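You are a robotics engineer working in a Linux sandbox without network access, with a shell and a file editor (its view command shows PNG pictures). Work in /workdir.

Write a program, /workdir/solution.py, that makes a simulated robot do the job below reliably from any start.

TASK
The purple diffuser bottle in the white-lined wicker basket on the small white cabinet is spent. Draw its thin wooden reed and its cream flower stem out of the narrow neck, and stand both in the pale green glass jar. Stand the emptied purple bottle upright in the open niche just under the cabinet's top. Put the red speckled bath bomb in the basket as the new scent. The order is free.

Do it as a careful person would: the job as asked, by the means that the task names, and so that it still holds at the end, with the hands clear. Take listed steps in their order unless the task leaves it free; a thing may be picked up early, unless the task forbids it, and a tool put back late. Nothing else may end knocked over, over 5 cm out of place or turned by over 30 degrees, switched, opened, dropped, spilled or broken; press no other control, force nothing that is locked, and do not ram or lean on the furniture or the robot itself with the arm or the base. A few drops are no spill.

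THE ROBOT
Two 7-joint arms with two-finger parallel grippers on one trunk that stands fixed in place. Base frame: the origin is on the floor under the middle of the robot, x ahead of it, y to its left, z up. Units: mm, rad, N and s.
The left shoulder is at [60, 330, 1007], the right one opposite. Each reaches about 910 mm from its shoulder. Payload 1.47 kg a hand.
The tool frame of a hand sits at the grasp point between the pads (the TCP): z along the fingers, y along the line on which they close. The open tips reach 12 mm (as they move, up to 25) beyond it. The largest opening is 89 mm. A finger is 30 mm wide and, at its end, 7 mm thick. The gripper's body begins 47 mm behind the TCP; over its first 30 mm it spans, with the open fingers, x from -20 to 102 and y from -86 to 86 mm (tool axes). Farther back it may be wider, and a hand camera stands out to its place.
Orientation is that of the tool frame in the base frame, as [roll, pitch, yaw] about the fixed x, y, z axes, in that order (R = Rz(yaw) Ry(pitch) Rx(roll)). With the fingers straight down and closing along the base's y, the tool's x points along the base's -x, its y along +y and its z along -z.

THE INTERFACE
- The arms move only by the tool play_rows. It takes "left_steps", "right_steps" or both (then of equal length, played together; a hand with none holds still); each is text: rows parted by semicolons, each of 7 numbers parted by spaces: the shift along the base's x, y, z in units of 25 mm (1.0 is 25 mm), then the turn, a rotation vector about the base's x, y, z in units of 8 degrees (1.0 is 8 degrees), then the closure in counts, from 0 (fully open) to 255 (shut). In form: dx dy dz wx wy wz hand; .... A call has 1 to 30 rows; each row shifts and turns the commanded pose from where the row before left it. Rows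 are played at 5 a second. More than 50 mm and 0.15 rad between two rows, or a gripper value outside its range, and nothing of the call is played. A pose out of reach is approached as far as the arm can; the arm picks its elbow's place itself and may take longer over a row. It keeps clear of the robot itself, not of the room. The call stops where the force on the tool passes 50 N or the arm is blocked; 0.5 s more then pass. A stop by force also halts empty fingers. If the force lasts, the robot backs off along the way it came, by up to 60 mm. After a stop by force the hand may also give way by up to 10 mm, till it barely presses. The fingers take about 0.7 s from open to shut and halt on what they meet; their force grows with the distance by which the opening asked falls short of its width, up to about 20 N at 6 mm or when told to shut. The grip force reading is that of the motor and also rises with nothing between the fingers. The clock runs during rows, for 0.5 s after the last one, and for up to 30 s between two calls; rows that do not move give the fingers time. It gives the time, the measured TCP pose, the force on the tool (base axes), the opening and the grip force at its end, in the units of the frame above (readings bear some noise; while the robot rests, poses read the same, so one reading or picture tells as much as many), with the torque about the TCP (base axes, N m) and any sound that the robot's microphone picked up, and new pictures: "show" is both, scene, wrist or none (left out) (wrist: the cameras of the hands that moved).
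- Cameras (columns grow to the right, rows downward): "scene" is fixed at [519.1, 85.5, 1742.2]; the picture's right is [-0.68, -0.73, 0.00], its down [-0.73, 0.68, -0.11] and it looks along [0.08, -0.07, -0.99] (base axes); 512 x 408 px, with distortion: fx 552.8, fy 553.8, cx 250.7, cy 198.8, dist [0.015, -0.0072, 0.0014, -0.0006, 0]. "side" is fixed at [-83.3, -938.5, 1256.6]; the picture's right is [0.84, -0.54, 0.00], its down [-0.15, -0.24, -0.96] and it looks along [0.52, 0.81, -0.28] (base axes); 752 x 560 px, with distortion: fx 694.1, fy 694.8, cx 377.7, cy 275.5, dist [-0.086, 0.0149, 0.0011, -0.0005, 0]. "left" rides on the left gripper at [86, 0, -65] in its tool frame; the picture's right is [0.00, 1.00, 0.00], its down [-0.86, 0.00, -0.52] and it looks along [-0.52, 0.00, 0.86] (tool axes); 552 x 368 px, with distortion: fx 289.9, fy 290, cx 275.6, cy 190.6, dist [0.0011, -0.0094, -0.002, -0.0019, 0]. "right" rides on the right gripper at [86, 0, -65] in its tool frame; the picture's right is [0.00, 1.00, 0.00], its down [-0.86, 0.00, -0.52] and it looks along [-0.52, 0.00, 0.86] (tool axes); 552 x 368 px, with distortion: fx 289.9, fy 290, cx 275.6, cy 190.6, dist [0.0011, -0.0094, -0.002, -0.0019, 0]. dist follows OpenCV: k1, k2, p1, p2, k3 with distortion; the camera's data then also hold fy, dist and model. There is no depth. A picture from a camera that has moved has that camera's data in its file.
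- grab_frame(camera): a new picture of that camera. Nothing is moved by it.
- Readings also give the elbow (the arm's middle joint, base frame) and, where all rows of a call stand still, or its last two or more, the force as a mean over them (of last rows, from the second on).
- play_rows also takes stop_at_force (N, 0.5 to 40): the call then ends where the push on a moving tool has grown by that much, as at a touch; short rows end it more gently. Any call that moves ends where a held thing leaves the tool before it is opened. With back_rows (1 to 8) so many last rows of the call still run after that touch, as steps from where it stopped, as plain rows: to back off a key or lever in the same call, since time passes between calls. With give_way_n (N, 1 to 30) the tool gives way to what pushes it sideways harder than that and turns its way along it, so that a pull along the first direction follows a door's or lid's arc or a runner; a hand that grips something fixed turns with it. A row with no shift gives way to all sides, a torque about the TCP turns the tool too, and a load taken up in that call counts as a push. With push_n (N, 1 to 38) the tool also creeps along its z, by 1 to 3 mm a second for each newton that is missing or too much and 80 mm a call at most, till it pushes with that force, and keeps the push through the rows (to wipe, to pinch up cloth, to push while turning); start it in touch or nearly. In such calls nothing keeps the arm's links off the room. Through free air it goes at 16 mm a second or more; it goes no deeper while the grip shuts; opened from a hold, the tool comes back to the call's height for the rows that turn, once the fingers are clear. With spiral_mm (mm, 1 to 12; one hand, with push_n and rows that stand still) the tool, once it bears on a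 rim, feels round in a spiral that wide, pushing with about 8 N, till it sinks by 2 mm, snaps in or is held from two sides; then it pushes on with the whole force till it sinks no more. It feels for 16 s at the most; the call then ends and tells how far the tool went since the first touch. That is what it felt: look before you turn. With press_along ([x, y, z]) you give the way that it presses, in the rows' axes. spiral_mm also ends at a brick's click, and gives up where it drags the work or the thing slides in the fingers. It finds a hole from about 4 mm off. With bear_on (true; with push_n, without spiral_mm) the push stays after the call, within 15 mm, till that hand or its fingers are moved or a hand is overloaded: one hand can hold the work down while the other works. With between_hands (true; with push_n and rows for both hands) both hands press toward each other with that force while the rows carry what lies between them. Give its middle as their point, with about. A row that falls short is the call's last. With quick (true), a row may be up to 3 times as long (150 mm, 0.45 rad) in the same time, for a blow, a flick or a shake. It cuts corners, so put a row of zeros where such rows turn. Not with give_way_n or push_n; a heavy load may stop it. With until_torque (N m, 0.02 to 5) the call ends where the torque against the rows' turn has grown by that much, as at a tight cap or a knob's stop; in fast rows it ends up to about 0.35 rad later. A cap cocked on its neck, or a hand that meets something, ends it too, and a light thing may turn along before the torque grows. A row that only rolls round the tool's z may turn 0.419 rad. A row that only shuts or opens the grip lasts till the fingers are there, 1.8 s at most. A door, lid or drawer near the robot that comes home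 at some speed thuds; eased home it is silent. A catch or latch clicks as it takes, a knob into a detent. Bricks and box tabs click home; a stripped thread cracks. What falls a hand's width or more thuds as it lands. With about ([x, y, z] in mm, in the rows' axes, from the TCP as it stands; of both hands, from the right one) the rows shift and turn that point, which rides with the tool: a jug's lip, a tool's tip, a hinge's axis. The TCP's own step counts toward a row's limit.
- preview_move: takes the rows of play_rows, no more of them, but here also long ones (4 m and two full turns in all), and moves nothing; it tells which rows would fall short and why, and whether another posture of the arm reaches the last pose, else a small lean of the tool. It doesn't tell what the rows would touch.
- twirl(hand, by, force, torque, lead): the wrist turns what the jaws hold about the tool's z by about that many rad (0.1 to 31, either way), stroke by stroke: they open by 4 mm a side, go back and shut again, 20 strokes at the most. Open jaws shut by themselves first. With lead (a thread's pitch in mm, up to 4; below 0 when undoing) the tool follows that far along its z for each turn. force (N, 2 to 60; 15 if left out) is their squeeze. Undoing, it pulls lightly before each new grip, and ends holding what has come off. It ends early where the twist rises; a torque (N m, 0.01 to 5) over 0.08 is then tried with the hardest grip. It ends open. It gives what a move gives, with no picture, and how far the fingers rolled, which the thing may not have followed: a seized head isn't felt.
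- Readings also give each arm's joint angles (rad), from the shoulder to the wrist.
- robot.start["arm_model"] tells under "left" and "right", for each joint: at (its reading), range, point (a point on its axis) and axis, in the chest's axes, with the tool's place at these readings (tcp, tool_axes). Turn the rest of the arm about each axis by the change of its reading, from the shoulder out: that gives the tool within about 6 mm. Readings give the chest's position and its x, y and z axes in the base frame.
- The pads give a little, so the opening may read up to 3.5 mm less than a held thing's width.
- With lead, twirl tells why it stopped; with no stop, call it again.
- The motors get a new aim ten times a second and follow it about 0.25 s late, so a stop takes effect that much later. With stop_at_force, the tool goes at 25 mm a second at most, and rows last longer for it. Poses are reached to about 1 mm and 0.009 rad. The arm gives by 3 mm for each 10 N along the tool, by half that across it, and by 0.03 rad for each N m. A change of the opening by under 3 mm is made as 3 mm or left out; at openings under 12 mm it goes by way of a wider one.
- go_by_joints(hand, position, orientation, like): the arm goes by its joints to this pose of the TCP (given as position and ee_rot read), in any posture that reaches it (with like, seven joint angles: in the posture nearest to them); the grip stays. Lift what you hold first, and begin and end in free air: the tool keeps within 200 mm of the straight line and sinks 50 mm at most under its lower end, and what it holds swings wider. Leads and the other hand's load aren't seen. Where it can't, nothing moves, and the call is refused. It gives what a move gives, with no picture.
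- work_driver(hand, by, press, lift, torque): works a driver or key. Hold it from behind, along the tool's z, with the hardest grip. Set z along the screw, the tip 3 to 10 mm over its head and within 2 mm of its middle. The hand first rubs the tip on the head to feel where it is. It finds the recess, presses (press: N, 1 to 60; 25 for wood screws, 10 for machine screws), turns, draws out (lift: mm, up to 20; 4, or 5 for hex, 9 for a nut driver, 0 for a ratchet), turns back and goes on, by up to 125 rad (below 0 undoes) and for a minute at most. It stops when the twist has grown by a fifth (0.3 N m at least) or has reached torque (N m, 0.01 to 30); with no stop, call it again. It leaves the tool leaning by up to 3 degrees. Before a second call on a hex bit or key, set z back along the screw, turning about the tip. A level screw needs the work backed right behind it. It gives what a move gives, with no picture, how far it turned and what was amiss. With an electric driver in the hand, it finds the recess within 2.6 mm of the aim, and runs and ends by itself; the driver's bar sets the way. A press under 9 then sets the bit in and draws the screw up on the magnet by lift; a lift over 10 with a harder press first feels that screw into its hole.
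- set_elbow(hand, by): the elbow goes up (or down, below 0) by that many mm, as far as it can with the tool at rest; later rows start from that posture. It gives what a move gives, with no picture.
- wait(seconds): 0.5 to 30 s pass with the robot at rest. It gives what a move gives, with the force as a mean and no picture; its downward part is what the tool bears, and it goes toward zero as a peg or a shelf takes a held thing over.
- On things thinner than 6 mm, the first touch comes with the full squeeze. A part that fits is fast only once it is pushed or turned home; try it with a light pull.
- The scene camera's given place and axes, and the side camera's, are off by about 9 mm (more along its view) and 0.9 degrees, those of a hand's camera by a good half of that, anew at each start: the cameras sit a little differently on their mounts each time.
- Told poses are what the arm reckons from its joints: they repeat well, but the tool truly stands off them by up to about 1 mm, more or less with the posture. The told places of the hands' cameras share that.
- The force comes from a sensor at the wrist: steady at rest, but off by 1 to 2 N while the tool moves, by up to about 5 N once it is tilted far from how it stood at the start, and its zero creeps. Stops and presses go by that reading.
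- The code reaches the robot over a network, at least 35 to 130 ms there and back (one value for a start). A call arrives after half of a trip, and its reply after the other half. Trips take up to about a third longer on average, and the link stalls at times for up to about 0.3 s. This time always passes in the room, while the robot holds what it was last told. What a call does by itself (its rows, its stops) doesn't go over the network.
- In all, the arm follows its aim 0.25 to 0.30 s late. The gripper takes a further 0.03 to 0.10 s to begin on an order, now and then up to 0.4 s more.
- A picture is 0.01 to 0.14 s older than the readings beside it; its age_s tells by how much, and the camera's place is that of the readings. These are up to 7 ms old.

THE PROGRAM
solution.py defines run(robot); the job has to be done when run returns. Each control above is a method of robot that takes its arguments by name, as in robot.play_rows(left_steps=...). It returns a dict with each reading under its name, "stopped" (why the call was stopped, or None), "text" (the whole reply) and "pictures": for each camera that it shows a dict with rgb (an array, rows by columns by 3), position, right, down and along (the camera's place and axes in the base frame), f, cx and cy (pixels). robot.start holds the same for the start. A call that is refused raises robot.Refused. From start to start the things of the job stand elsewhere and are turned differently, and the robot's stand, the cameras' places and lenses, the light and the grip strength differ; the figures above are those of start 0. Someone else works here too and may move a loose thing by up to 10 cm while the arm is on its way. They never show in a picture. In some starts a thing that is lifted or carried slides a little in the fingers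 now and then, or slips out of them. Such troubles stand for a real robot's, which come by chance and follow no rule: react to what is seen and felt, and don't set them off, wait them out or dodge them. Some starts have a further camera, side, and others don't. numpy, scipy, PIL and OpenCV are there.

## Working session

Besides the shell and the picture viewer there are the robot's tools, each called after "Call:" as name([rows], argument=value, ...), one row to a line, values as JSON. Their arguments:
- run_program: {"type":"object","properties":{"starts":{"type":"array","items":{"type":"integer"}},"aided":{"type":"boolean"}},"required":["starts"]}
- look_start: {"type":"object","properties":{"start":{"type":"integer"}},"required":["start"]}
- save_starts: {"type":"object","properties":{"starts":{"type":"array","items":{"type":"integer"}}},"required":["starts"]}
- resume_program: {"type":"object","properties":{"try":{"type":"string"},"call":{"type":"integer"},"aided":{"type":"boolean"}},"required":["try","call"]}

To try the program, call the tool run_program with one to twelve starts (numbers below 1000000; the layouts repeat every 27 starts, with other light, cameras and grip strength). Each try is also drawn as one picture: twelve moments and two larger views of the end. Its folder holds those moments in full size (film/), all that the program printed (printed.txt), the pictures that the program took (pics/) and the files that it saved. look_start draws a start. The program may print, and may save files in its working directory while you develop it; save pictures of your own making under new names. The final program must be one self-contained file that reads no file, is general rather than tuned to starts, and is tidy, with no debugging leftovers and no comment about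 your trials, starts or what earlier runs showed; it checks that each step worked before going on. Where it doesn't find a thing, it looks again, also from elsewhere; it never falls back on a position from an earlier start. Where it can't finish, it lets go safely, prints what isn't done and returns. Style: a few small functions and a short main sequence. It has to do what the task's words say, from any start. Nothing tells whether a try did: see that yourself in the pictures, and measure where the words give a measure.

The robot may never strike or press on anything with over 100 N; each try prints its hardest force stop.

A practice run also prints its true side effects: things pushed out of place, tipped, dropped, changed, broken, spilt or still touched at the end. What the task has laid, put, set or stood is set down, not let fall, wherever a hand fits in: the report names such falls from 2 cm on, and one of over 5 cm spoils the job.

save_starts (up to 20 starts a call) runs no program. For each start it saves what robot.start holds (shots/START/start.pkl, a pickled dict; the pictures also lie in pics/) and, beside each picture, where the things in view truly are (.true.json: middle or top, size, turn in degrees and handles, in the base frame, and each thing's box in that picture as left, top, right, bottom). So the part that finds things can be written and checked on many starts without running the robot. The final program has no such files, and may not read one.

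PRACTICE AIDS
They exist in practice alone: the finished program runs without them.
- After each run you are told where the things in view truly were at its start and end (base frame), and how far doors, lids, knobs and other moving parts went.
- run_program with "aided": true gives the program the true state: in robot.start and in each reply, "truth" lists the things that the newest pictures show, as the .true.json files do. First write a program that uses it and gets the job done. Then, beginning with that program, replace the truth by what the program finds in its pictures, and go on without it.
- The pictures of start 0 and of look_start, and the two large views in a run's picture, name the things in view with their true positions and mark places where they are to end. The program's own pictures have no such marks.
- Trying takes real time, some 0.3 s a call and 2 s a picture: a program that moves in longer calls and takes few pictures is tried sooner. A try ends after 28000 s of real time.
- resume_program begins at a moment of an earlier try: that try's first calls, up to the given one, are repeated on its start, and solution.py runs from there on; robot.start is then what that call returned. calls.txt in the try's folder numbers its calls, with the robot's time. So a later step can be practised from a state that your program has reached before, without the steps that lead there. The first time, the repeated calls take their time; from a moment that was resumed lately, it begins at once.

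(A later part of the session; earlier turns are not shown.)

Call:
run_program(starts=[15,23,1,2,4,5], aided=true)

```text
start 15: the program ran to its end; ended at 317 s after 211 calls; force stops 0; side effects: reed diffuser broken; reed diffuser was dropped, not set down; reed diffuser bottle was let fall 6066 cm into its place; picture: runs/008_start15/film.png
truly, at the start (base frame, mm): diffuser reed middle [629.0, 67.0, 908.0], turned 25.0 degrees; cutting jar top [527.0, -52.0, 786.0], turned 23.0 degrees; diffuser flower middle [621.0, 64.0, 889.0], turned -20.0 degrees; reed diffuser bottle middle [625.0, 75.0, 841.0], turned -20.0 degrees; side cabinet niche top [590.0, 95.0, 560.0], turned -90.0 degrees; bath bomb middle [640.0, -70.0, 810.0], turned 0.0 degrees; wicker basket top [585.0, 115.0, 787.0], turned 0.0 degrees; patterned tin middle [575.0, 130.0, 829.0], turned -12.0 degrees; wicker basket middle [585.0, 115.0, 826.0], turned 3.0 degrees; cutting jar middle [527.0, -52.0, 820.0], turned 23.0 degrees; toothbrush middle [665.0, -281.0, 900.0], turned -59.0 degrees; tongue cleaner middle [677.0, -270.0, 913.0], turned 1.0 degrees; toothbrush middle [657.0, -319.0, 899.0], turned -23.0 degrees; toothbrush middle [675.0, -319.0, 898.0], turned 29.0 degrees
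truly, at the end (base frame, mm): diffuser reed middle [530.0, -91.0, 886.0], turned 17.0 degrees; cutting jar top [527.0, -52.0, 786.0], turned 23.0 degrees; diffuser flower middle [498.0, -62.0, 866.0], turned -61.0 degrees; reed diffuser bottle middle [-148.0, 7849.0, -59946.0], turned -53.0 degrees; bath bomb middle [583.0, 77.0, 815.0], turned -68.0 degrees; cutting jar middle [527.0, -52.0, 820.0], turned 23.0 degrees; toothbrush middle [665.0, -281.0, 900.0], turned -59.0 degrees; toothbrush middle [657.0, -319.0, 899.0], turned -23.0 degrees; tongue cleaner middle [677.0, -270.0, 913.0], turned 1.0 degrees; toothbrush middle [675.0, -319.0, 898.0], turned 29.0 degrees; toothbrush holder middle [652.0, -295.0, 849.0], turned 0.0 degrees; patterned tin middle [575.0, 130.0, 829.0], turned -12.0 degrees; basin tap lever middle [600.0, -448.0, 921.0], turned to -0.0 degrees (shut 0.0, open 25.0); wicker basket middle [585.0, 115.0, 826.0], turned 3.0 degrees; empty toothpaste tube middle [672.0, -375.0, 875.0], turned -90.0 degrees; tap head middle [643.0, -448.0, 909.0], turned to -0.0 degrees (shut -40.0, open 40.0)
truly, parts that move: basin tap lever turns from 0 (shut) to 25 (open) degrees: -0 at the start, -0 to -0 on the way, -0 at the end; tap head turns from -40 (shut) to 40 (open) degrees: -0 at the start, -0 to -0 on the way, -0 at the end; pop-up plug slides from 0 (shut) to 11 (open) mm: -0 at the start, -0 to -0 on the way, -0 at the end; side cabinet door turns from 0 (shut) to 105 (open) degrees: 0 at the start, 0 to 0 on the way, 0 at the end

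start 23: the program ran to its end; ended at 253 s after 194 calls; force stops 1, the hardest at 58 N; side effects: bath bomb g4 on the floor; cutting jar was pushed out of place; wicker basket was pushed out of place; picture: runs/008_start23/film.png
truly, at the start (base frame, mm): diffuser reed middle [829.0, 112.0, 908.0], turned 25.0 degrees; cutting jar top [729.0, -98.0, 786.0], turned -50.0 degrees; diffuser flower middle [821.0, 109.0, 889.0], turned -20.0 degrees; reed diffuser bottle middle [825.0, 120.0, 841.0], turned -20.0 degrees; side cabinet niche top [790.0, 45.0, 560.0], turned -90.0 degrees; bath bomb middle [840.0, -86.0, 810.0], turned 29.0 degrees; wicker basket top [785.0, 160.0, 787.0], turned 0.0 degrees
truly, at the end (base frame, mm): diffuser reed middle [797.0, 78.0, 883.0], turned 59.0 degrees; cutting jar top [834.0, 91.0, 786.0], turned 38.0 degrees; diffuser flower middle [855.0, 68.0, 867.0], turned 11.0 degrees; reed diffuser bottle middle [747.0, 35.0, 614.0], turned -53.0 degrees; side cabinet niche top [790.0, 45.0, 560.0], turned -90.0 degrees; bath bomb middle [171.0, 731.0, 29.0], turned -113.0 degrees; wicker basket top [787.0, 218.0, 787.0], turned 3.0 degrees; side cabinet door middle [682.0, 45.0, 300.0], turned to 0.0 degrees (shut 0.0, open 105.0); far basin cupboard door middle [587.0, -299.0, 320.0], turned to 0.0 degrees (shut 0.0, open 100.0); hair band middle [608.0, 595.0, 850.0], its own corners [[575.0, 593.0, 750.0], [617.0, 590.0, 746.0], [637.0, 608.0, 780.0], [592.0, 606.0, 775.0]], 11% lying open; patterned tin middle [777.0, 231.0, 829.0], turned -6.0 degrees; sweatshirt middle [719.0, 668.0, 988.0], its own corners (two of the hem, then the upper outer ends) [[608.0, 798.0, 580.0], [838.0, 535.0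, 691.0], [858.0, 753.0, 1278.0], [742.0, 853.0, 1269.0]], the middle of its top edge [788.0, 788.0, 1278.0], 25% lying open; wicker basket middle [787.0, 218.0, 826.0], turned 6.0 degrees
truly, parts that move: basin tap lever turns from 0 (shut) to 25 (open) degrees: -0 at the start, -0 to -0 on the way, -0 at the end; tap head turns from -40 (shut) to 40 (open) degrees: -0 at the start, -0 to -0 on the way, -0 at the end; side cabinet door turns from 0 (shut) to 105 (open) degrees: 0 at the start, 0 to 0 on the way, 0 at the end; far basin cupboard door turns from 0 (shut) to 100 (open) degrees: 0 at the start, 0 to 0 on the way, 0 at the end

start 1: the program ran to its end; ended at 245 s after 170 calls; force stops 0; side effects: none; picture: runs/008_start1/film.png
truly, at the start (base frame, mm): diffuser reed middle [729.0, 154.0, 908.0], turned 25.0 degrees; cutting jar top [611.0, -43.0, 786.0], turned 92.0 degrees; diffuser flower middle [721.0, 151.0, 889.0], turned -20.0 degrees; reed diffuser bottle middle [725.0, 162.0, 841.0], turned -20.0 degrees; side cabinet niche top [690.0, 95.0, 560.0], turned -90.0 degrees; bath bomb middle [740.0, -39.0, 810.0], turned 79.0 degrees; cutting jar middle [611.0, -43.0, 820.0], turned 92.0 degrees
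truly, at the end (base frame, mm): diffuser reed middle [591.0, -9.0, 883.0], turned 12.0 degrees; cutting jar top [611.0, -43.0, 786.0], turned 92.0 degrees; diffuser flower middle [631.0, -65.0, 866.0], turned 90.0 degrees; reed diffuser bottle middle [647.0, 86.0, 614.0], turned -81.0 degrees; side cabinet niche top [690.0, 95.0, 560.0], turned -90.0 degrees; bath bomb middle [683.0, 170.0, 815.0], turned -2.0 degrees; cutting jar middle [611.0, -43.0, 820.0], turned 92.0 degrees; patterned tin middle [673.0, 216.0, 829.0], turned -10.0 degrees; toothbrush middle [765.0, -281.0, 900.0], turned -59.0 degrees; tongue cleaner middle [777.0, -270.0, 913.0], turned 1.0 degrees; toothbrush middle [757.0, -319.0, 899.0], turned -23.0 degrees; wicker basket middle [682.0, 200.0, 826.0], turned 2.0 degrees; toothbrush middle [775.0, -319.0, 898.0], turned 29.0 degrees; toothbrush holder middle [752.0, -295.0, 849.0], turned 0.0 degrees; hair band middle [508.0, 645.0, 850.0], its own corners [[475.0, 643.0, 750.0], [517.0, 640.0, 746.0], [537.0, 658.0, 780.0], [492.0, 656.0, 775.0]], 11% lying open; basin tap lever middle [700.0, -448.0, 921.0], turned to -0.0 degrees (shut 0.0, open 25.0)
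truly, parts that move: basin tap lever turns from 0 (shut) to 25 (open) degrees: -0 at the start, -0 to -0 on the way, -0 at the end; tap head turns from -40 (shut) to 40 (open) degrees: -0 at the start, -0 to -0 on the way, -0 at the end; pop-up plug slides from 0 (shut) to 11 (open) mm: -0 at the start, -0 to -0 on the way, -0 at the end; side cabinet door turns from 0 (shut) to 105 (open) degrees: 0 at the start, 0 to 0 on the way, 0 at the end; far basin cupboard door turns from 0 (shut) to 100 (open) degrees: 0 at the start, 0 to 0 on the way, 0 at the end

start 2: the program ran to its end; ended at 236 s after 154 calls; force stops 0; side effects: none; picture: runs/008_start2/film.png
truly, at the start (base frame, mm): diffuser reed middle [829.0, 75.0, 908.0], turned 25.0 degrees; cutting jar top [722.0, -87.0, 786.0], turned 81.0 degrees; diffuser flower middle [821.0, 72.0, 889.0], turned -20.0 degrees; reed diffuser bottle middle [825.0, 83.0, 841.0], turned -20.0 degrees; side cabinet niche top [790.0, 45.0, 560.0], turned -90.0 degrees; bath bomb middle [806.0, -109.0, 810.0], turned 4.0 degrees; cutting jar middle [722.0, -87.0, 820.0], turned 81.0 degrees
truly, at the end (base frame, mm): diffuser reed middle [688.0, -106.0, 885.0], turned 31.0 degrees; cutting jar top [722.0, -87.0, 786.0], turned 81.0 degrees; diffuser flower middle [707.0, -60.0, 866.0], turned -124.0 degrees; reed diffuser bottle middle [746.0, 36.0, 614.0], turned -77.0 degrees; bath bomb middle [762.0, 77.0, 815.0], turned 35.0 degrees; cutting jar middle [722.0, -87.0, 820.0], turned 81.0 degrees; toothbrush middle [865.0, -331.0, 900.0], turned -59.0 degrees; tongue cleaner middle [877.0, -320.0, 913.0], turned 1.0 degrees; toothbrush middle [857.0, -369.0, 899.0], turned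 -23.0 degrees; patterned tin middle [773.0, 135.0, 829.0], turned -19.0 degrees; toothbrush middle [875.0, -369.0, 898.0], turned 29.0 degrees; toothbrush holder middle [852.0, -345.0, 849.0], turned 0.0 degrees; wicker basket middle [783.0, 118.0, 826.0], turned 3.0 degrees; basin tap lever middle [800.0, -498.0, 921.0], turned to -0.0 degrees (shut 0.0, open 25.0); empty toothpaste tube middle [872.0, -425.0, 875.0], turned -90.0 degrees; tap head middle [843.0, -498.0, 909.0], turned to -0.0 degrees (shut -40.0, open 40.0)
truly, parts that move: basin tap lever turns from 0 (shut) to 25 (open) degrees: -0 at the start, -0 to -0 on the way, -0 at the end; tap head turns from -40 (shut) to 40 (open) degrees: -0 at the start, -0 to -0 on the way, -0 at the end; pop-up plug slides from 0 (shut) to 11 (open) mm: -0 at the start, -0 to -0 on the way, -0 at the end; soap pump slides from 0 (shut) to 11 (open) mm: -0 at the start, -0 to -0 on the way, -0 at the end; side cabinet door turns from 0 (shut) to 105 (open) degrees: 0 at the start, 0 to 0 on the way, 0 at the end; far basin cupboard door turns from 0 (shut) to 100 (open) degrees: 0 at the start, 0 to 0 on the way, 0 at the end

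start 4: the program ran to its end; ended at 185 s after 146 calls; force stops 0; side effects: none; picture: runs/008_start4/film.png
truly, at the start (base frame, mm): diffuser reed middle [729.0, 54.0, 908.0], turned 25.0 degrees; cutting jar top [651.0, -54.0, 786.0], turned -66.0 degrees; diffuser flower middle [721.0, 51.0, 889.0], turned -20.0 degrees; reed diffuser bottle middle [725.0, 62.0, 841.0], turned -20.0 degrees; side cabinet niche top [690.0, -5.0, 560.0], turned -90.0 degrees; bath bomb middle [744.0, -107.0, 810.0], turned 123.0 degrees; wicker basket top [685.0, 102.0, 787.0], turned 0.0 degrees; patterned tin middle [675.0, 117.0, 829.0], turned -12.0 degrees; wicker basket middle [685.0, 102.0, 826.0], turned 3.0 degrees
truly, at the end (base frame, mm): diffuser reed middle [623.0, -81.0, 884.0], turned 21.0 degrees; cutting jar top [651.0, -54.0, 786.0], turned -66.0 degrees; diffuser flower middle [629.0, -33.0, 866.0], turned -94.0 degrees; reed diffuser bottle middle [646.0, -15.0, 614.0], turned -59.0 degrees; side cabinet niche top [690.0, -5.0, 560.0], turned -90.0 degrees; bath bomb middle [698.0, 70.0, 816.0], turned 152.0 degrees; wicker basket top [685.0, 102.0, 787.0], turned 0.0 degrees; cutting jar middle [651.0, -54.0, 820.0], turned -66.0 degrees; toothbrush middle [765.0, -381.0, 900.0], turned -59.0 degrees; patterned tin middle [675.0, 118.0, 829.0], turned -8.0 degrees; tongue cleaner middle [777.0, -370.0, 913.0], turned 1.0 degrees; toothbrush middle [757.0, -419.0, 899.0], turned -23.0 degrees; wicker basket middle [685.0, 102.0, 826.0], turned 3.0 degrees; toothbrush middle [775.0, -419.0, 898.0], turned 29.0 degrees; toothbrush holder middle [752.0, -395.0, 849.0], turned 0.0 degrees; hair band middle [508.0, 545.0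, 850.0], its own corners [[475.0, 543.0, 750.0], [517.0, 540.0, 746.0], [537.0, 558.0, 780.0], [492.0, 556.0, 775.0]], 11% lying open
truly, parts that move: basin tap lever turns from 0 (shut) to 25 (open) degrees: -0 at the start, -0 to -0 on the way, -0 at the end; side cabinet door turns from 0 (shut) to 105 (open) degrees: 0 at the start, 0 to 0 on the way, 0 at the end; far basin cupboard door turns from 0 (shut) to 100 (open) degrees: 0 at the start, 0 to 0 on the way, 0 at the end

start 5: the program ran to its end; ended at 194 s after 145 calls; force stops 0; side effects: none; picture: runs/008_start5/film.png
truly, at the start (base frame, mm): diffuser reed middle [779.0, 20.0, 908.0], turned 25.0 degrees; cutting jar top [668.0, -125.0, 786.0], turned 0.0 degrees; diffuser flower middle [771.0, 17.0, 889.0], turned -20.0 degrees; reed diffuser bottle middle [775.0, 28.0, 841.0], turned -20.0 degrees; side cabinet niche top [740.0, 45.0, 560.0], turned -90.0 degrees; bath bomb middle [777.0, -95.0, 810.0], turned 9.0 degrees; wicker basket top [735.0, 68.0, 787.0], turned 0.0 degrees; cutting jar middle [668.0, -125.0, 820.0], turned 0.0 degrees; patterned tin middle [725.0, 83.0, 829.0], turned -12.0 degrees
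truly, at the end (base frame, mm): diffuser reed middle [658.0, -162.0, 885.0], turned 24.0 degrees; cutting jar top [670.0, -125.0, 786.0], turned 0.0 degrees; diffuser flower middle [639.0, -127.0, 865.0], turned -76.0 degrees; reed diffuser bottle middle [695.0, 35.0, 614.0], turned -65.0 degrees; bath bomb middle [773.0, 11.0, 815.0], turned 41.0 degrees; wicker basket top [735.0, 68.0, 787.0], turned 0.0 degrees; cutting jar middle [670.0, -125.0, 820.0], turned 0.0 degrees; toothbrush middle [815.0, -331.0, 900.0], turned -59.0 degrees; toothbrush middle [807.0, -369.0, 899.0], turned -23.0 degrees; tongue cleaner middle [827.0, -320.0, 913.0], turned 1.0 degrees; toothbrush middle [825.0, -369.0, 898.0], turned 29.0 degrees; toothbrush holder middle [802.0, -345.0, 849.0], turned 0.0 degrees; patterned tin middle [725.0, 83.0, 829.0], turned -12.0 degrees; basin tap lever middle [750.0, -498.0, 921.0], turned to -0.0 degrees (shut 0.0, open 25.0); wicker basket middle [735.0, 68.0, 826.0], turned 3.0 degrees; empty toothpaste tube middle [822.0, -425.0, 875.0], turned -90.0 degrees
truly, parts that move: basin tap lever turns from 0 (shut) to 25 (open) degrees: -0 at the start, -0 to -0 on the way, -0 at the end; tap head turns from -40 (shut) to 40 (open) degrees: -0 at the start, -0 to -0 on the way, -0 at the end; pop-up plug slides from 0 (shut) to 11 (open) mm: -0 at the start, -0 to -0 on the way, -0 at the end; soap pump slides from 0 (shut) to 11 (open) mm: -0 at the start, -0 to -0 on the way, -0 at the end; side cabinet door turns from 0 (shut) to 105 (open) degrees: 0 at the start, 0 to 0 on the way, 0 at the end; far basin cupboard door turns from 0 (shut) to 100 (open) degrees: 0 at the start, 0 to 0 on the way, 0 at the end
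```

```bash
cd /workdir; for s in 15 23 1 2 4 5; do echo "== $s"; grep -n '!!' runs/008_start$s/trace.txt | grep -v 'flower \[.*tilt 3[0-9]\|reed \[.*tilt 3[0-9]' | cut -c1-230 | head -32; done
```

```text
== 15
23:  !! t39 move: reed [629.  67. 908.] -> [628.  87. 907.] yaw 24.0 tilt 9 z [793.0, 1022.0]
77:   !! posture right -2.09 None None
78:  !! via rest
81:   !! posture right -2.06 None None
82:  !! no posture
85:   !! posture left -1.89 None None
86:  !! via rest
103:   !! posture right -2.11 None None
104:  !! via rest
107:   !! posture right -32.78 None None
108:  !! no posture
109:  !! TEXT t133 right hand out of reach, approached as far as the arm can: row 22 (row 22: the arm would meet the robot's body; short by 7.0 mm and 0.0 rad)
111:  !! TROUBLE the right hand did not arrive: out of reach
112:  !! TEXT t137 heard: crash
113:  !! t137 move: bottle [364.  39. 719.] -> [  -148.   7849. -59946.] yaw -53.0 tilt 2 z [-60001.0, -59891.0]
114:  !! TEXT t138 right hand out of reach, approached as far as the arm can: row 1 (row 1: the arm would meet the robot's body; short by 17.0 mm and 0.0 rad)
119:   !! posture right -3.97 None None
120:  !! via rest
123:   !! posture right -1.07 None None
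128:   !! posture right -23.66 None None
129:  !! via rest
132:   !! posture right -23.89 None None
133:  !! no posture
135:   !! route left 0 wanted 25 lack 60433.9
136:   !! posture left -20398.53 None None
137:  !! via rest
139:   !! route left 0 wanted 25 lack 60433.9
140:   !! posture left -20645.23 None None
141:  !! no posture
142:  !! TEXT t219 left hand out of reach, approached as far as the arm can: row 12 (row 12: the arm would meet the robot's body; short by 24.0 mm and 0.0 rad)
143:  !! TEXT t219 left hand out of reach, approached as far as the arm can: row 1 (row 1: the arm would meet the robot's body; short by 40.0 mm and 0.0 rad)
144:  !! TEXT t220 left hand out of reach, approached as far as the arm can: row 1 (row 1: the arm would meet the robot's body; short by 40.0 mm and 0.0 rad)
== 23
12:   !! posture right -3.12 None None
21:   !! posture left -65.76 None None
26:  !! t35 move: flower [821. 109. 889.] -> [821. 111. 889.] yaw -20.0 tilt 2 z [793.0, 985.0]
28:  !! t38 move: reed [829. 112. 908.] -> [820. 133. 905.] yaw 25.0 tilt 14 z [793.0, 1018.0]
29:  !! t38 move: flower [821. 111. 889.] -> [ 820.  118. 1018.] yaw -20.0 tilt 4 z [920.0, 1116.0] inhand [-33.1  -1.5  63.9]->[-40.1  -1.2  65.5]
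37:  !! t44 move: flower [ 820.  118. 1018.] -> [723. -97. 991.] yaw -33.0 tilt 6 z [892.0, 1090.0] inhand [-40.7  -0.2  66.3]->[-44.6  -1.6  65.4]
41:  !! t50 move: flower [721. -99. 961.] -> [700. -91. 875.] yaw -33.0 tilt 22 z [773.0, 976.0] inhand [-45.1  -2.   65.5]->[-44.2  -1.9  60.9]
43:  !! TROUBLE the left hand did not arrive: out of reach
55:   !! posture left -60.0 None None
61:  !! t78 move: reed [820. 133. 905.] -> [825. 198. 904.] yaw 34.0 tilt 16 z [793.0, 1016.0]
62:  !! t78 move: jar [729. -98. 820.] -> [832.  96. 820.] yaw 38.0 tilt None z None
63:  !! t78 move: bottle [825. 120. 841.] -> [833. 186. 841.] yaw -10.0 tilt 0 z [787.0, 895.0]
64:  !! t78 move: tin [775. 175. 829.] -> [775. 232. 829.] yaw -3.0 tilt 0 z [787.0, 871.0]
65:  !! t78 move: basket [785. 160. 826.] -> [788. 220. 826.] yaw 12.0 tilt 0 z [782.0, 870.0]
68:   !! posture right -1.62 None None
74:   !! posture left -0.95 None None
84:   !! posture left -33.54 None None
109:  !! t121 move: jar [832.  96. 820.] -> [834.  92. 820.] yaw 37.0 tilt None z None
122:   !! posture right -33.9 None None
123:  !! via rest
126:   !! posture right -33.6 None None
127:  !! no posture
144:   !! posture right -30.55 None None
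145:  !! via rest
148:   !! posture right -30.23 None None
151:  !! refused it found no way there; nothing moved
152:  !! no posture
159:   !! posture right -13.19 None None
172:   !! posture right -6.13 None None
183:  !! t217 move: bomb [796. -70. 898.] -> [ 702.  135. 1028.] yaw 77.0 tilt 9 z [995.0, 1061.0] inhand [-0.6  0.  12.8]->[-3.1  0.6 13. ]
188:  !! TEXT t221 stops so far: 1, the hardest at 58 N
189:  !! TEXT t221 stopped in row 6 (right hand): the force on the tool passed its limit at 58 N (the readings are from after the stop); the commanded pose is now the measured one
== 1
10:   !! posture right -5.44 None None
18:   !! posture left -16.78 None None
22:   !! posture left -16.78 -0.93 [-0.9  1.4  2.3  2.6  1.1 -1.6 -1.8]
26:  !! t41 move: reed [729. 154. 908.] -> [733. 169. 908.] yaw 24.0 tilt 7 z [793.0, 1023.0]
33:   !! posture left -1.11 None None
39:  !! t0 flower hover: flower [ 605.  -53. 1002.] -> [ 612.  -45. 1001.] yaw -34.0 tilt 1 z [905.0, 1098.0] inhand [-32.1   0.9  65.7]->[-32.2  -9.6  67.3]
41:  !! t53 move: flower [ 610.  -44. 1001.] -> [615. -40. 970.] yaw -33.0 tilt 0 z [874.0, 1066.0] inhand [-33.5  -9.3  65.5]->[-33.1  -0.7  65.3]
43:  !! TROUBLE the left hand did not arrive: out of reach
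44:  !! t0 trouble: flower [615. -40. 970.] -> [612. -44. 970.] yaw -34.0 tilt 0 z [874.0, 1066.0] inhand [-33.1  -0.7  65.3]->[-33.3   4.3  65. ]
45:  !! TEXT t56 heard: thud
56:   !! route left 0 wanted -33 lack 27.5
57:   !! posture left -269.44 None None
58:  !! via rest
60:   !! route left 0 wanted -33 lack 27.5
61:   !! posture left -280.18 None None
62:  !! no posture
63:  !! TEXT t77 left hand out of reach, approached as far as the arm can: row 12 (row 12: joint 1 at its end (1 is at the shoulder); short by 19.0 mm and 0.052 rad)
65:  !! TROUBLE the left hand did not arrive: out of reach
67:   !! posture left -41.72 None None
68:  !! via rest
71:   !! posture left -2.54 None None
82:   !! posture left -3.49 None None
111:   !! posture right -2.6 None None
116:   !! posture right -2.6 -0.98 [-1.3  1.2  1.9  2.4 -1.9  0.4  0.8]
133:   !! posture right -6.94 None None
135:  !! refused it found no way there; nothing moved
136:  !! refused it found no way there; nothing moved
137:  !! refused it found no way there; nothing moved
138:  !! refused it found no way there; nothing moved
139:  !! refused it found no way there; nothing moved
156:   !! route right 1 wanted -4 lack 7.6
171:   !! posture right -1.46 None None
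== 2
7:   !! posture left -7.02 None None
12:   !! posture right -2.66 None None
21:   !! posture left -1.42 None None
27:  !! t39 move: reed [829.  75. 908.] -> [826.  96. 905.] yaw 25.0 tilt 14 z [793.0, 1017.0]
51:   !! posture left -212.44 None None
56:  !! t73 move: reed [826.  96. 905.] -> [827.  99. 905.] yaw 24.0 tilt 15 z [793.0, 1017.0]
64:   !! posture left -0.92 None None
66:  !! refused it found no way there; nothing moved
67:  !! via rest
70:   !! posture left -1.1 None None
71:  !! no posture
87:   !! posture right -65.36 None None
88:  !! via rest
91:   !! posture right -63.09 None None
92:  !! no posture
95:   !! posture left -59.89 None None
112:   !! posture right -20.96 None None
113:  !! via rest
116:   !! posture right -30.78 None None
119:  !! refused it found no way there; nothing moved
120:  !! no posture
127:   !! posture right -49.68 None None
140:   !! posture right -239.29 None None
144:   !! posture right -239.29 -1.12 [ 1.9 -1.4 -1.4  2.2 -1.6  0.5  0.3]
151:   !! posture right -11.41 None None
156:   !! posture right -11.41 -1.1 [ 0.7  1.7 -2.3  1.   2.1  1.7  0.1]
164:  !! t226 move: bomb [756.  82. 837.] -> [763.  77. 815.] yaw 34.0 tilt 0 z [787.0, 844.0]
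165:  !! t226 move: basket [785. 123. 826.] -> [784. 119. 826.] yaw 1.0 tilt None z None
166:  !! t226 move: tin [775. 138. 829.] -> [773. 136. 829.] yaw -19.0 tilt 0 z [787.0, 871.0]
169:   !! posture right -1.87 None None
170:  !! via rest
== 4
7:   !! posture left -4.06 None None
20:   !! posture left -18.83 None None
27:  !! t39 move: reed [729.  54. 908.] -> [728.  74. 907.] yaw 24.0 tilt 9 z [793.0, 1022.0]
45:   !! posture left -1.91 None None
56:   !! posture left -7.34 None None
84:   !! posture right -19.56 None None
104:   !! posture right -19.57 None None
113:   !! posture right -1.51 None None
123:   !! posture right -2.19 None None
133:   !! posture right -22.56 None None
138:   !! posture right -52.49 None None
146:  !! t176 move: bomb [692.  59. 823.] -> [695.  73. 816.] yaw 154.0 tilt 77 z [773.0, 859.0]
147:  !! t178 move: bomb [695.  73. 816.] -> [698.  70. 816.] yaw 152.0 tilt 75 z [775.0, 856.0]
150:   !! posture right -4.76 None None
151:  !! via rest
== 5
7:   !! posture left -2.53 None None
12:   !! posture right -2.07 None None
20:   !! posture left -29.03 None None
26:  !! t40 move: reed [779.  20. 908.] -> [783.  35. 908.] yaw 24.0 tilt 7 z [793.0, 1023.0]
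34:  !! t44 move: flower [ 773.   24. 1024.] -> [ 665. -126.  997.] yaw -37.0 tilt 2 z [899.0, 1094.0] inhand [-32.9  -0.9  64.3]->[-37.3  -1.6  64.9]
38:  !! t49 move: jar [ 668. -125.  820.] -> [ 670. -125.  820.] yaw 0.0 tilt None z None
52:   !! posture left -13.07 None None
81:   !! posture right -1.38 None None
83:   !! posture right -1.38 -0.91 [ 1.4 -0.9 -1.2  2.5  0.   0.  -0.9]
86:   !! posture left -27.98 None None
103:   !! posture right -80.42 None None
121:   !! posture right -58.38 None None
141:  !! t179 move: bomb [765.  19. 818.] -> [769.  12. 817.] yaw 41.0 tilt 7 z [783.0, 850.0]
142:  !! t181 move: bomb [769.  12. 817.] -> [773.  11. 815.] yaw 41.0 tilt 0 z [787.0, 844.0]
145:   !! posture right -1.54 None None
```

```bash
cd /workdir; sed -n '29,67p' runs/008_start23/trace.txt | cut -c1-170; echo; sed -n '18,46p' runs/008_start1/trace.txt | cut -c1-170
```

```text
  !! t38 move: flower [821. 111. 889.] -> [ 820.  118. 1018.] yaw -20.0 tilt 4 z [920.0, 1116.0] inhand [-33.1  -1.5  63.9]->[-40.1  -1.2  65.5]
   t38 l at [ 791.  127. 1088.] err 1.4 0.2 q [ 0.1  0.4  0.2  1.6  0.   0.2 -0.1] F [-0.7, 0.2, -0.8] w 6.7 g 25.8
    route right 0 wanted 25 lack 0.0
    posture right -0.03 None None
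   t40 r at [ 612. -319. 1010.] err 0.6 0.3 q [ 1.6 -1.7 -1.5  2.1 -0.7  0.7 -0.9] F [0.3, 0.6, 0.8] w 88.8 g 0.0
   release flower [ 72. 165.   0.  34.  55.]
    route left 0 wanted 14 lack 0.0
    posture left -0.34 None None
  !! t44 move: flower [ 820.  118. 1018.] -> [723. -97. 991.] yaw -33.0 tilt 6 z [892.0, 1090.0] inhand [-40.7  -0.2  66.3]->[-44.6  -1.6  65.4]
   t44 l at [ 699.  -83. 1065.] err 1.3 0.2 q [ 0.5  0.5  0.1  1.6 -0.1  0.1  0.1] F [-0.6, 0.0, -0.9] w 6.7 g 25.6
   release flower [ 72. 165.   0.  34.  55.]
   t46 l at [ 697.  -85. 1036.] err 1.3 0.1 q [ 0.5  0.5  0.   1.7 -0.1  0.   0.1] F [-0.8, 0.3, -0.9] w 6.7 g 26.0
  !! t50 move: flower [721. -99. 961.] -> [700. -91. 875.] yaw -33.0 tilt 22 z [773.0, 976.0] inhand [-45.1  -2.   65.5]->[-44.2  -1.9  60.9]
   t50 l at [647. -71. 924.] err 11.0 2.2 q [ 0.9  0.9 -0.3  1.9  0.2 -1.   0. ] F [-3.4, 1.2, 10.4] w 7.1 g 25.4
  !! TROUBLE the left hand did not arrive: out of reach
  !! t53 move: flower [700. -91. 875.] -> [701. -92. 866.] yaw -52.0 tilt 34 z [769.0, 962.0]
    route left 0 wanted 25 lack 0.0
    posture left -0.03 None None
   t58 l at [ 583.  158. 1084.] err 1.0 0.3 q [ 0.7 -0.2 -0.4  2.5  0.1 -0.3 -0.2] F [-0.1, 0.4, -0.7] w 50.0 g 0.1
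    route right 0 wanted 25 lack 0.0
    posture right -0.03 None None
   t61 r at [ 626. -130. 1086.] err 0.5 0.4 q [ 1.9 -0.7 -1.6  2.2 -0.8 -0.1 -0.1] F [0.5, 0.3, 0.4] w 88.8 g 0.1
   plan bomb False [ 30.  61. -11.   5.   8.] 5.3
   plan bomb True [ 10.  37.   5.   8.  16. -11. -60.   1.] -4.4
   release flower [ 64. 150.   0.  26.  57.]
    route left 0 wanted 25 lack 0.0
   !! posture left -60.0 None None
   t66 l at [ 583.  158. 1084.] err 0.3 0.2 q [ 0.3 -0.2 -0.1  2.5 -0.3 -0.3  0.2] F [-0.7, 0.3, -0.6] w 50.0 g 0.1
    posture left -60.0 -0.1 [ 0.3 -0.2 -0.1  2.5 -0.3 -0.3  0.2]
   t68 l at [585.   3. 904.] err 0.8 0.2 q [ 0.4  0.8  0.   2.2 -0.4 -1.3 -0.3] F [-0.8, 0.2, -2.0] w 44.1 g 0.1
   t70 l at [649. -59. 905.] err 0.9 0.4 q [ 0.4  0.9  0.1  1.9 -0.4 -1.1 -0.3] F [-0.9, 0.0, -1.9] w 44.1 g 0.1
   held 6.7 25.8
  !! t78 move: reed [820. 133. 905.] -> [825. 198. 904.] yaw 34.0 tilt 16 z [793.0, 1016.0]
  !! t78 move: jar [729. -98. 820.] -> [832.  96. 820.] yaw 38.0 tilt None z None
  !! t78 move: bottle [825. 120. 841.] -> [833. 186. 841.] yaw -10.0 tilt 0 z [787.0, 895.0]
  !! t78 move: tin [775. 175. 829.] -> [775. 232. 829.] yaw -3.0 tilt 0 z [787.0, 871.0]
  !! t78 move: basket [785. 160. 826.] -> [788. 220. 826.] yaw 12.0 tilt 0 z [782.0, 870.0]
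   t78 l at [ 800.  142. 1088.] err 1.6 0.1 q [-0.6  1.   1.3  1.3 -0.5  0.6 -0.6] F [-0.3, 0.2, -1.6] w 6.7 g 26.6
    route right 0 wanted 25 lack 0.0

   !! posture left -16.78 None None
   t30 l at [493.  82. 927.] err 0.4 0.2 q [ 0.1  0.1  0.5  2.8  0.1 -0.7 -0.5] F [0.0, 0.4, -0.3] w 88.9 g 0.0
   t31 l at [457.  21. 929.] err 0.4 0.1 q [-0.5  0.7  1.4  2.7  0.6 -1.1 -1.1] F [0.2, 0.3, -0.1] w 88.9 g 0.0
   t33 l at [ 482.  202. 1085.] err 0.5 0.2 q [-1.   1.4  2.3  2.6  1.2 -1.5 -1.8] F [-0.1, 0.0, -0.3] w 88.9 g 0.1
   !! posture left -16.78 -0.93 [-0.9  1.4  2.3  2.6  1.1 -1.6 -1.8]
   t35 l at [619. 183. 953.] err 0.8 0.2 q [-0.8  1.3  1.7  2.2  1.  -1.1 -1.9] F [-0.2, 0.2, 0.0] w 43.9 g 0.0
   t37 l at [689. 161. 953.] err 1.0 0.1 q [-0.6  1.3  1.7  1.9  1.  -1.  -2. ] F [-0.2, 0.3, -0.1] w 43.9 g 0.0
   held 6.8 28.2
  !! t41 move: reed [729. 154. 908.] -> [733. 169. 908.] yaw 24.0 tilt 7 z [793.0, 1023.0]
   t41 l at [ 691.  169. 1087.] err 0.6 0.2 q [-0.6  1.1  1.8  1.6  1.4 -1.1 -2.3] F [0.0, 0.0, -0.2] w 6.8 g 27.9
    route right 0 wanted 25 lack 0.0
    posture right -0.03 None None
   t43 r at [ 494. -264. 1010.] err 0.4 0.4 q [ 1.2 -1.5 -1.5  2.6 -0.6  0.4 -1. ] F [4.4, 0.4, -0.8] w 88.9 g 0.2
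   release flower [ 78. 150.   0.  43.  55.]
    route left 0 wanted 9 lack 0.0
   !! posture left -1.11 None None
   t46 l at [ 708.   52. 1023.] err 0.2 0.1 q [-0.2  0.7  1.1  1.7  1.2 -0.6 -1.7] F [0.1, 0.0, -0.1] w 6.8 g 27.7
   t47 l at [ 711.   58. 1027.] err 0.2 0.2 q [ 0.1  0.4  0.5  1.9  0.8 -0.3 -1.1] F [0.0, 0.3, -0.1] w 6.8 g 27.7
   t49 l at [ 691.  170. 1088.] err 0.7 0.3 q [ 0.4  0.1 -0.1  2.   0.6  0.1 -0.6] F [-0.2, 0.6, -0.2] w 6.8 g 27.8
    posture left -1.11 -0.11 [ 0.4  0.1 -0.1  2.   0.6  0.1 -0.7]
   t51 l at [ 576.  -32. 1066.] err 5.8 0.4 q [ 0.7  0.1 -0.1  2.2 -0.1 -0.1  0.1] F [-1.8, -0.7, -0.2] w 6.8 g 27.9
  !! t0 flower hover: flower [ 605.  -53. 1002.] -> [ 612.  -45. 1001.] yaw -34.0 tilt 1 z [905.0, 1098.0] inhand [-32.1   0.9  65.7]->[-32.2  -9.6  67.3]
   release flower [ 78. 150.   0.  43.  55.]
  !! t53 move: flower [ 610.  -44. 1001.] -> [615. -40. 970.] yaw -33.0 tilt 0 z [874.0, 1066.0] inhand [-33.5  -9.3  65.5]->[-33.1  -0.7  65.3]
   t53 l at [ 586.  -22. 1034.] err 8.6 0.9 q [ 0.7  0.1 -0.1  2.2 -0.1 -0.1  0.1] F [1.4, 1.7, -0.2] w 6.8 g 28.3
  !! TROUBLE the left hand did not arrive: out of reach
  !! t0 trouble: flower [615. -40. 970.] -> [612. -44. 970.] yaw -34.0 tilt 0 z [874.0, 1066.0] inhand [-33.1  -0.7  65.3]->[-33.3   4.3  65. ]
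  !! TEXT t56 heard: thud
  !! t56 move: flower [612. -44. 970.] -> [634. -62. 865.] yaw 91.0 tilt 34 z [770.0, 961.0]
```

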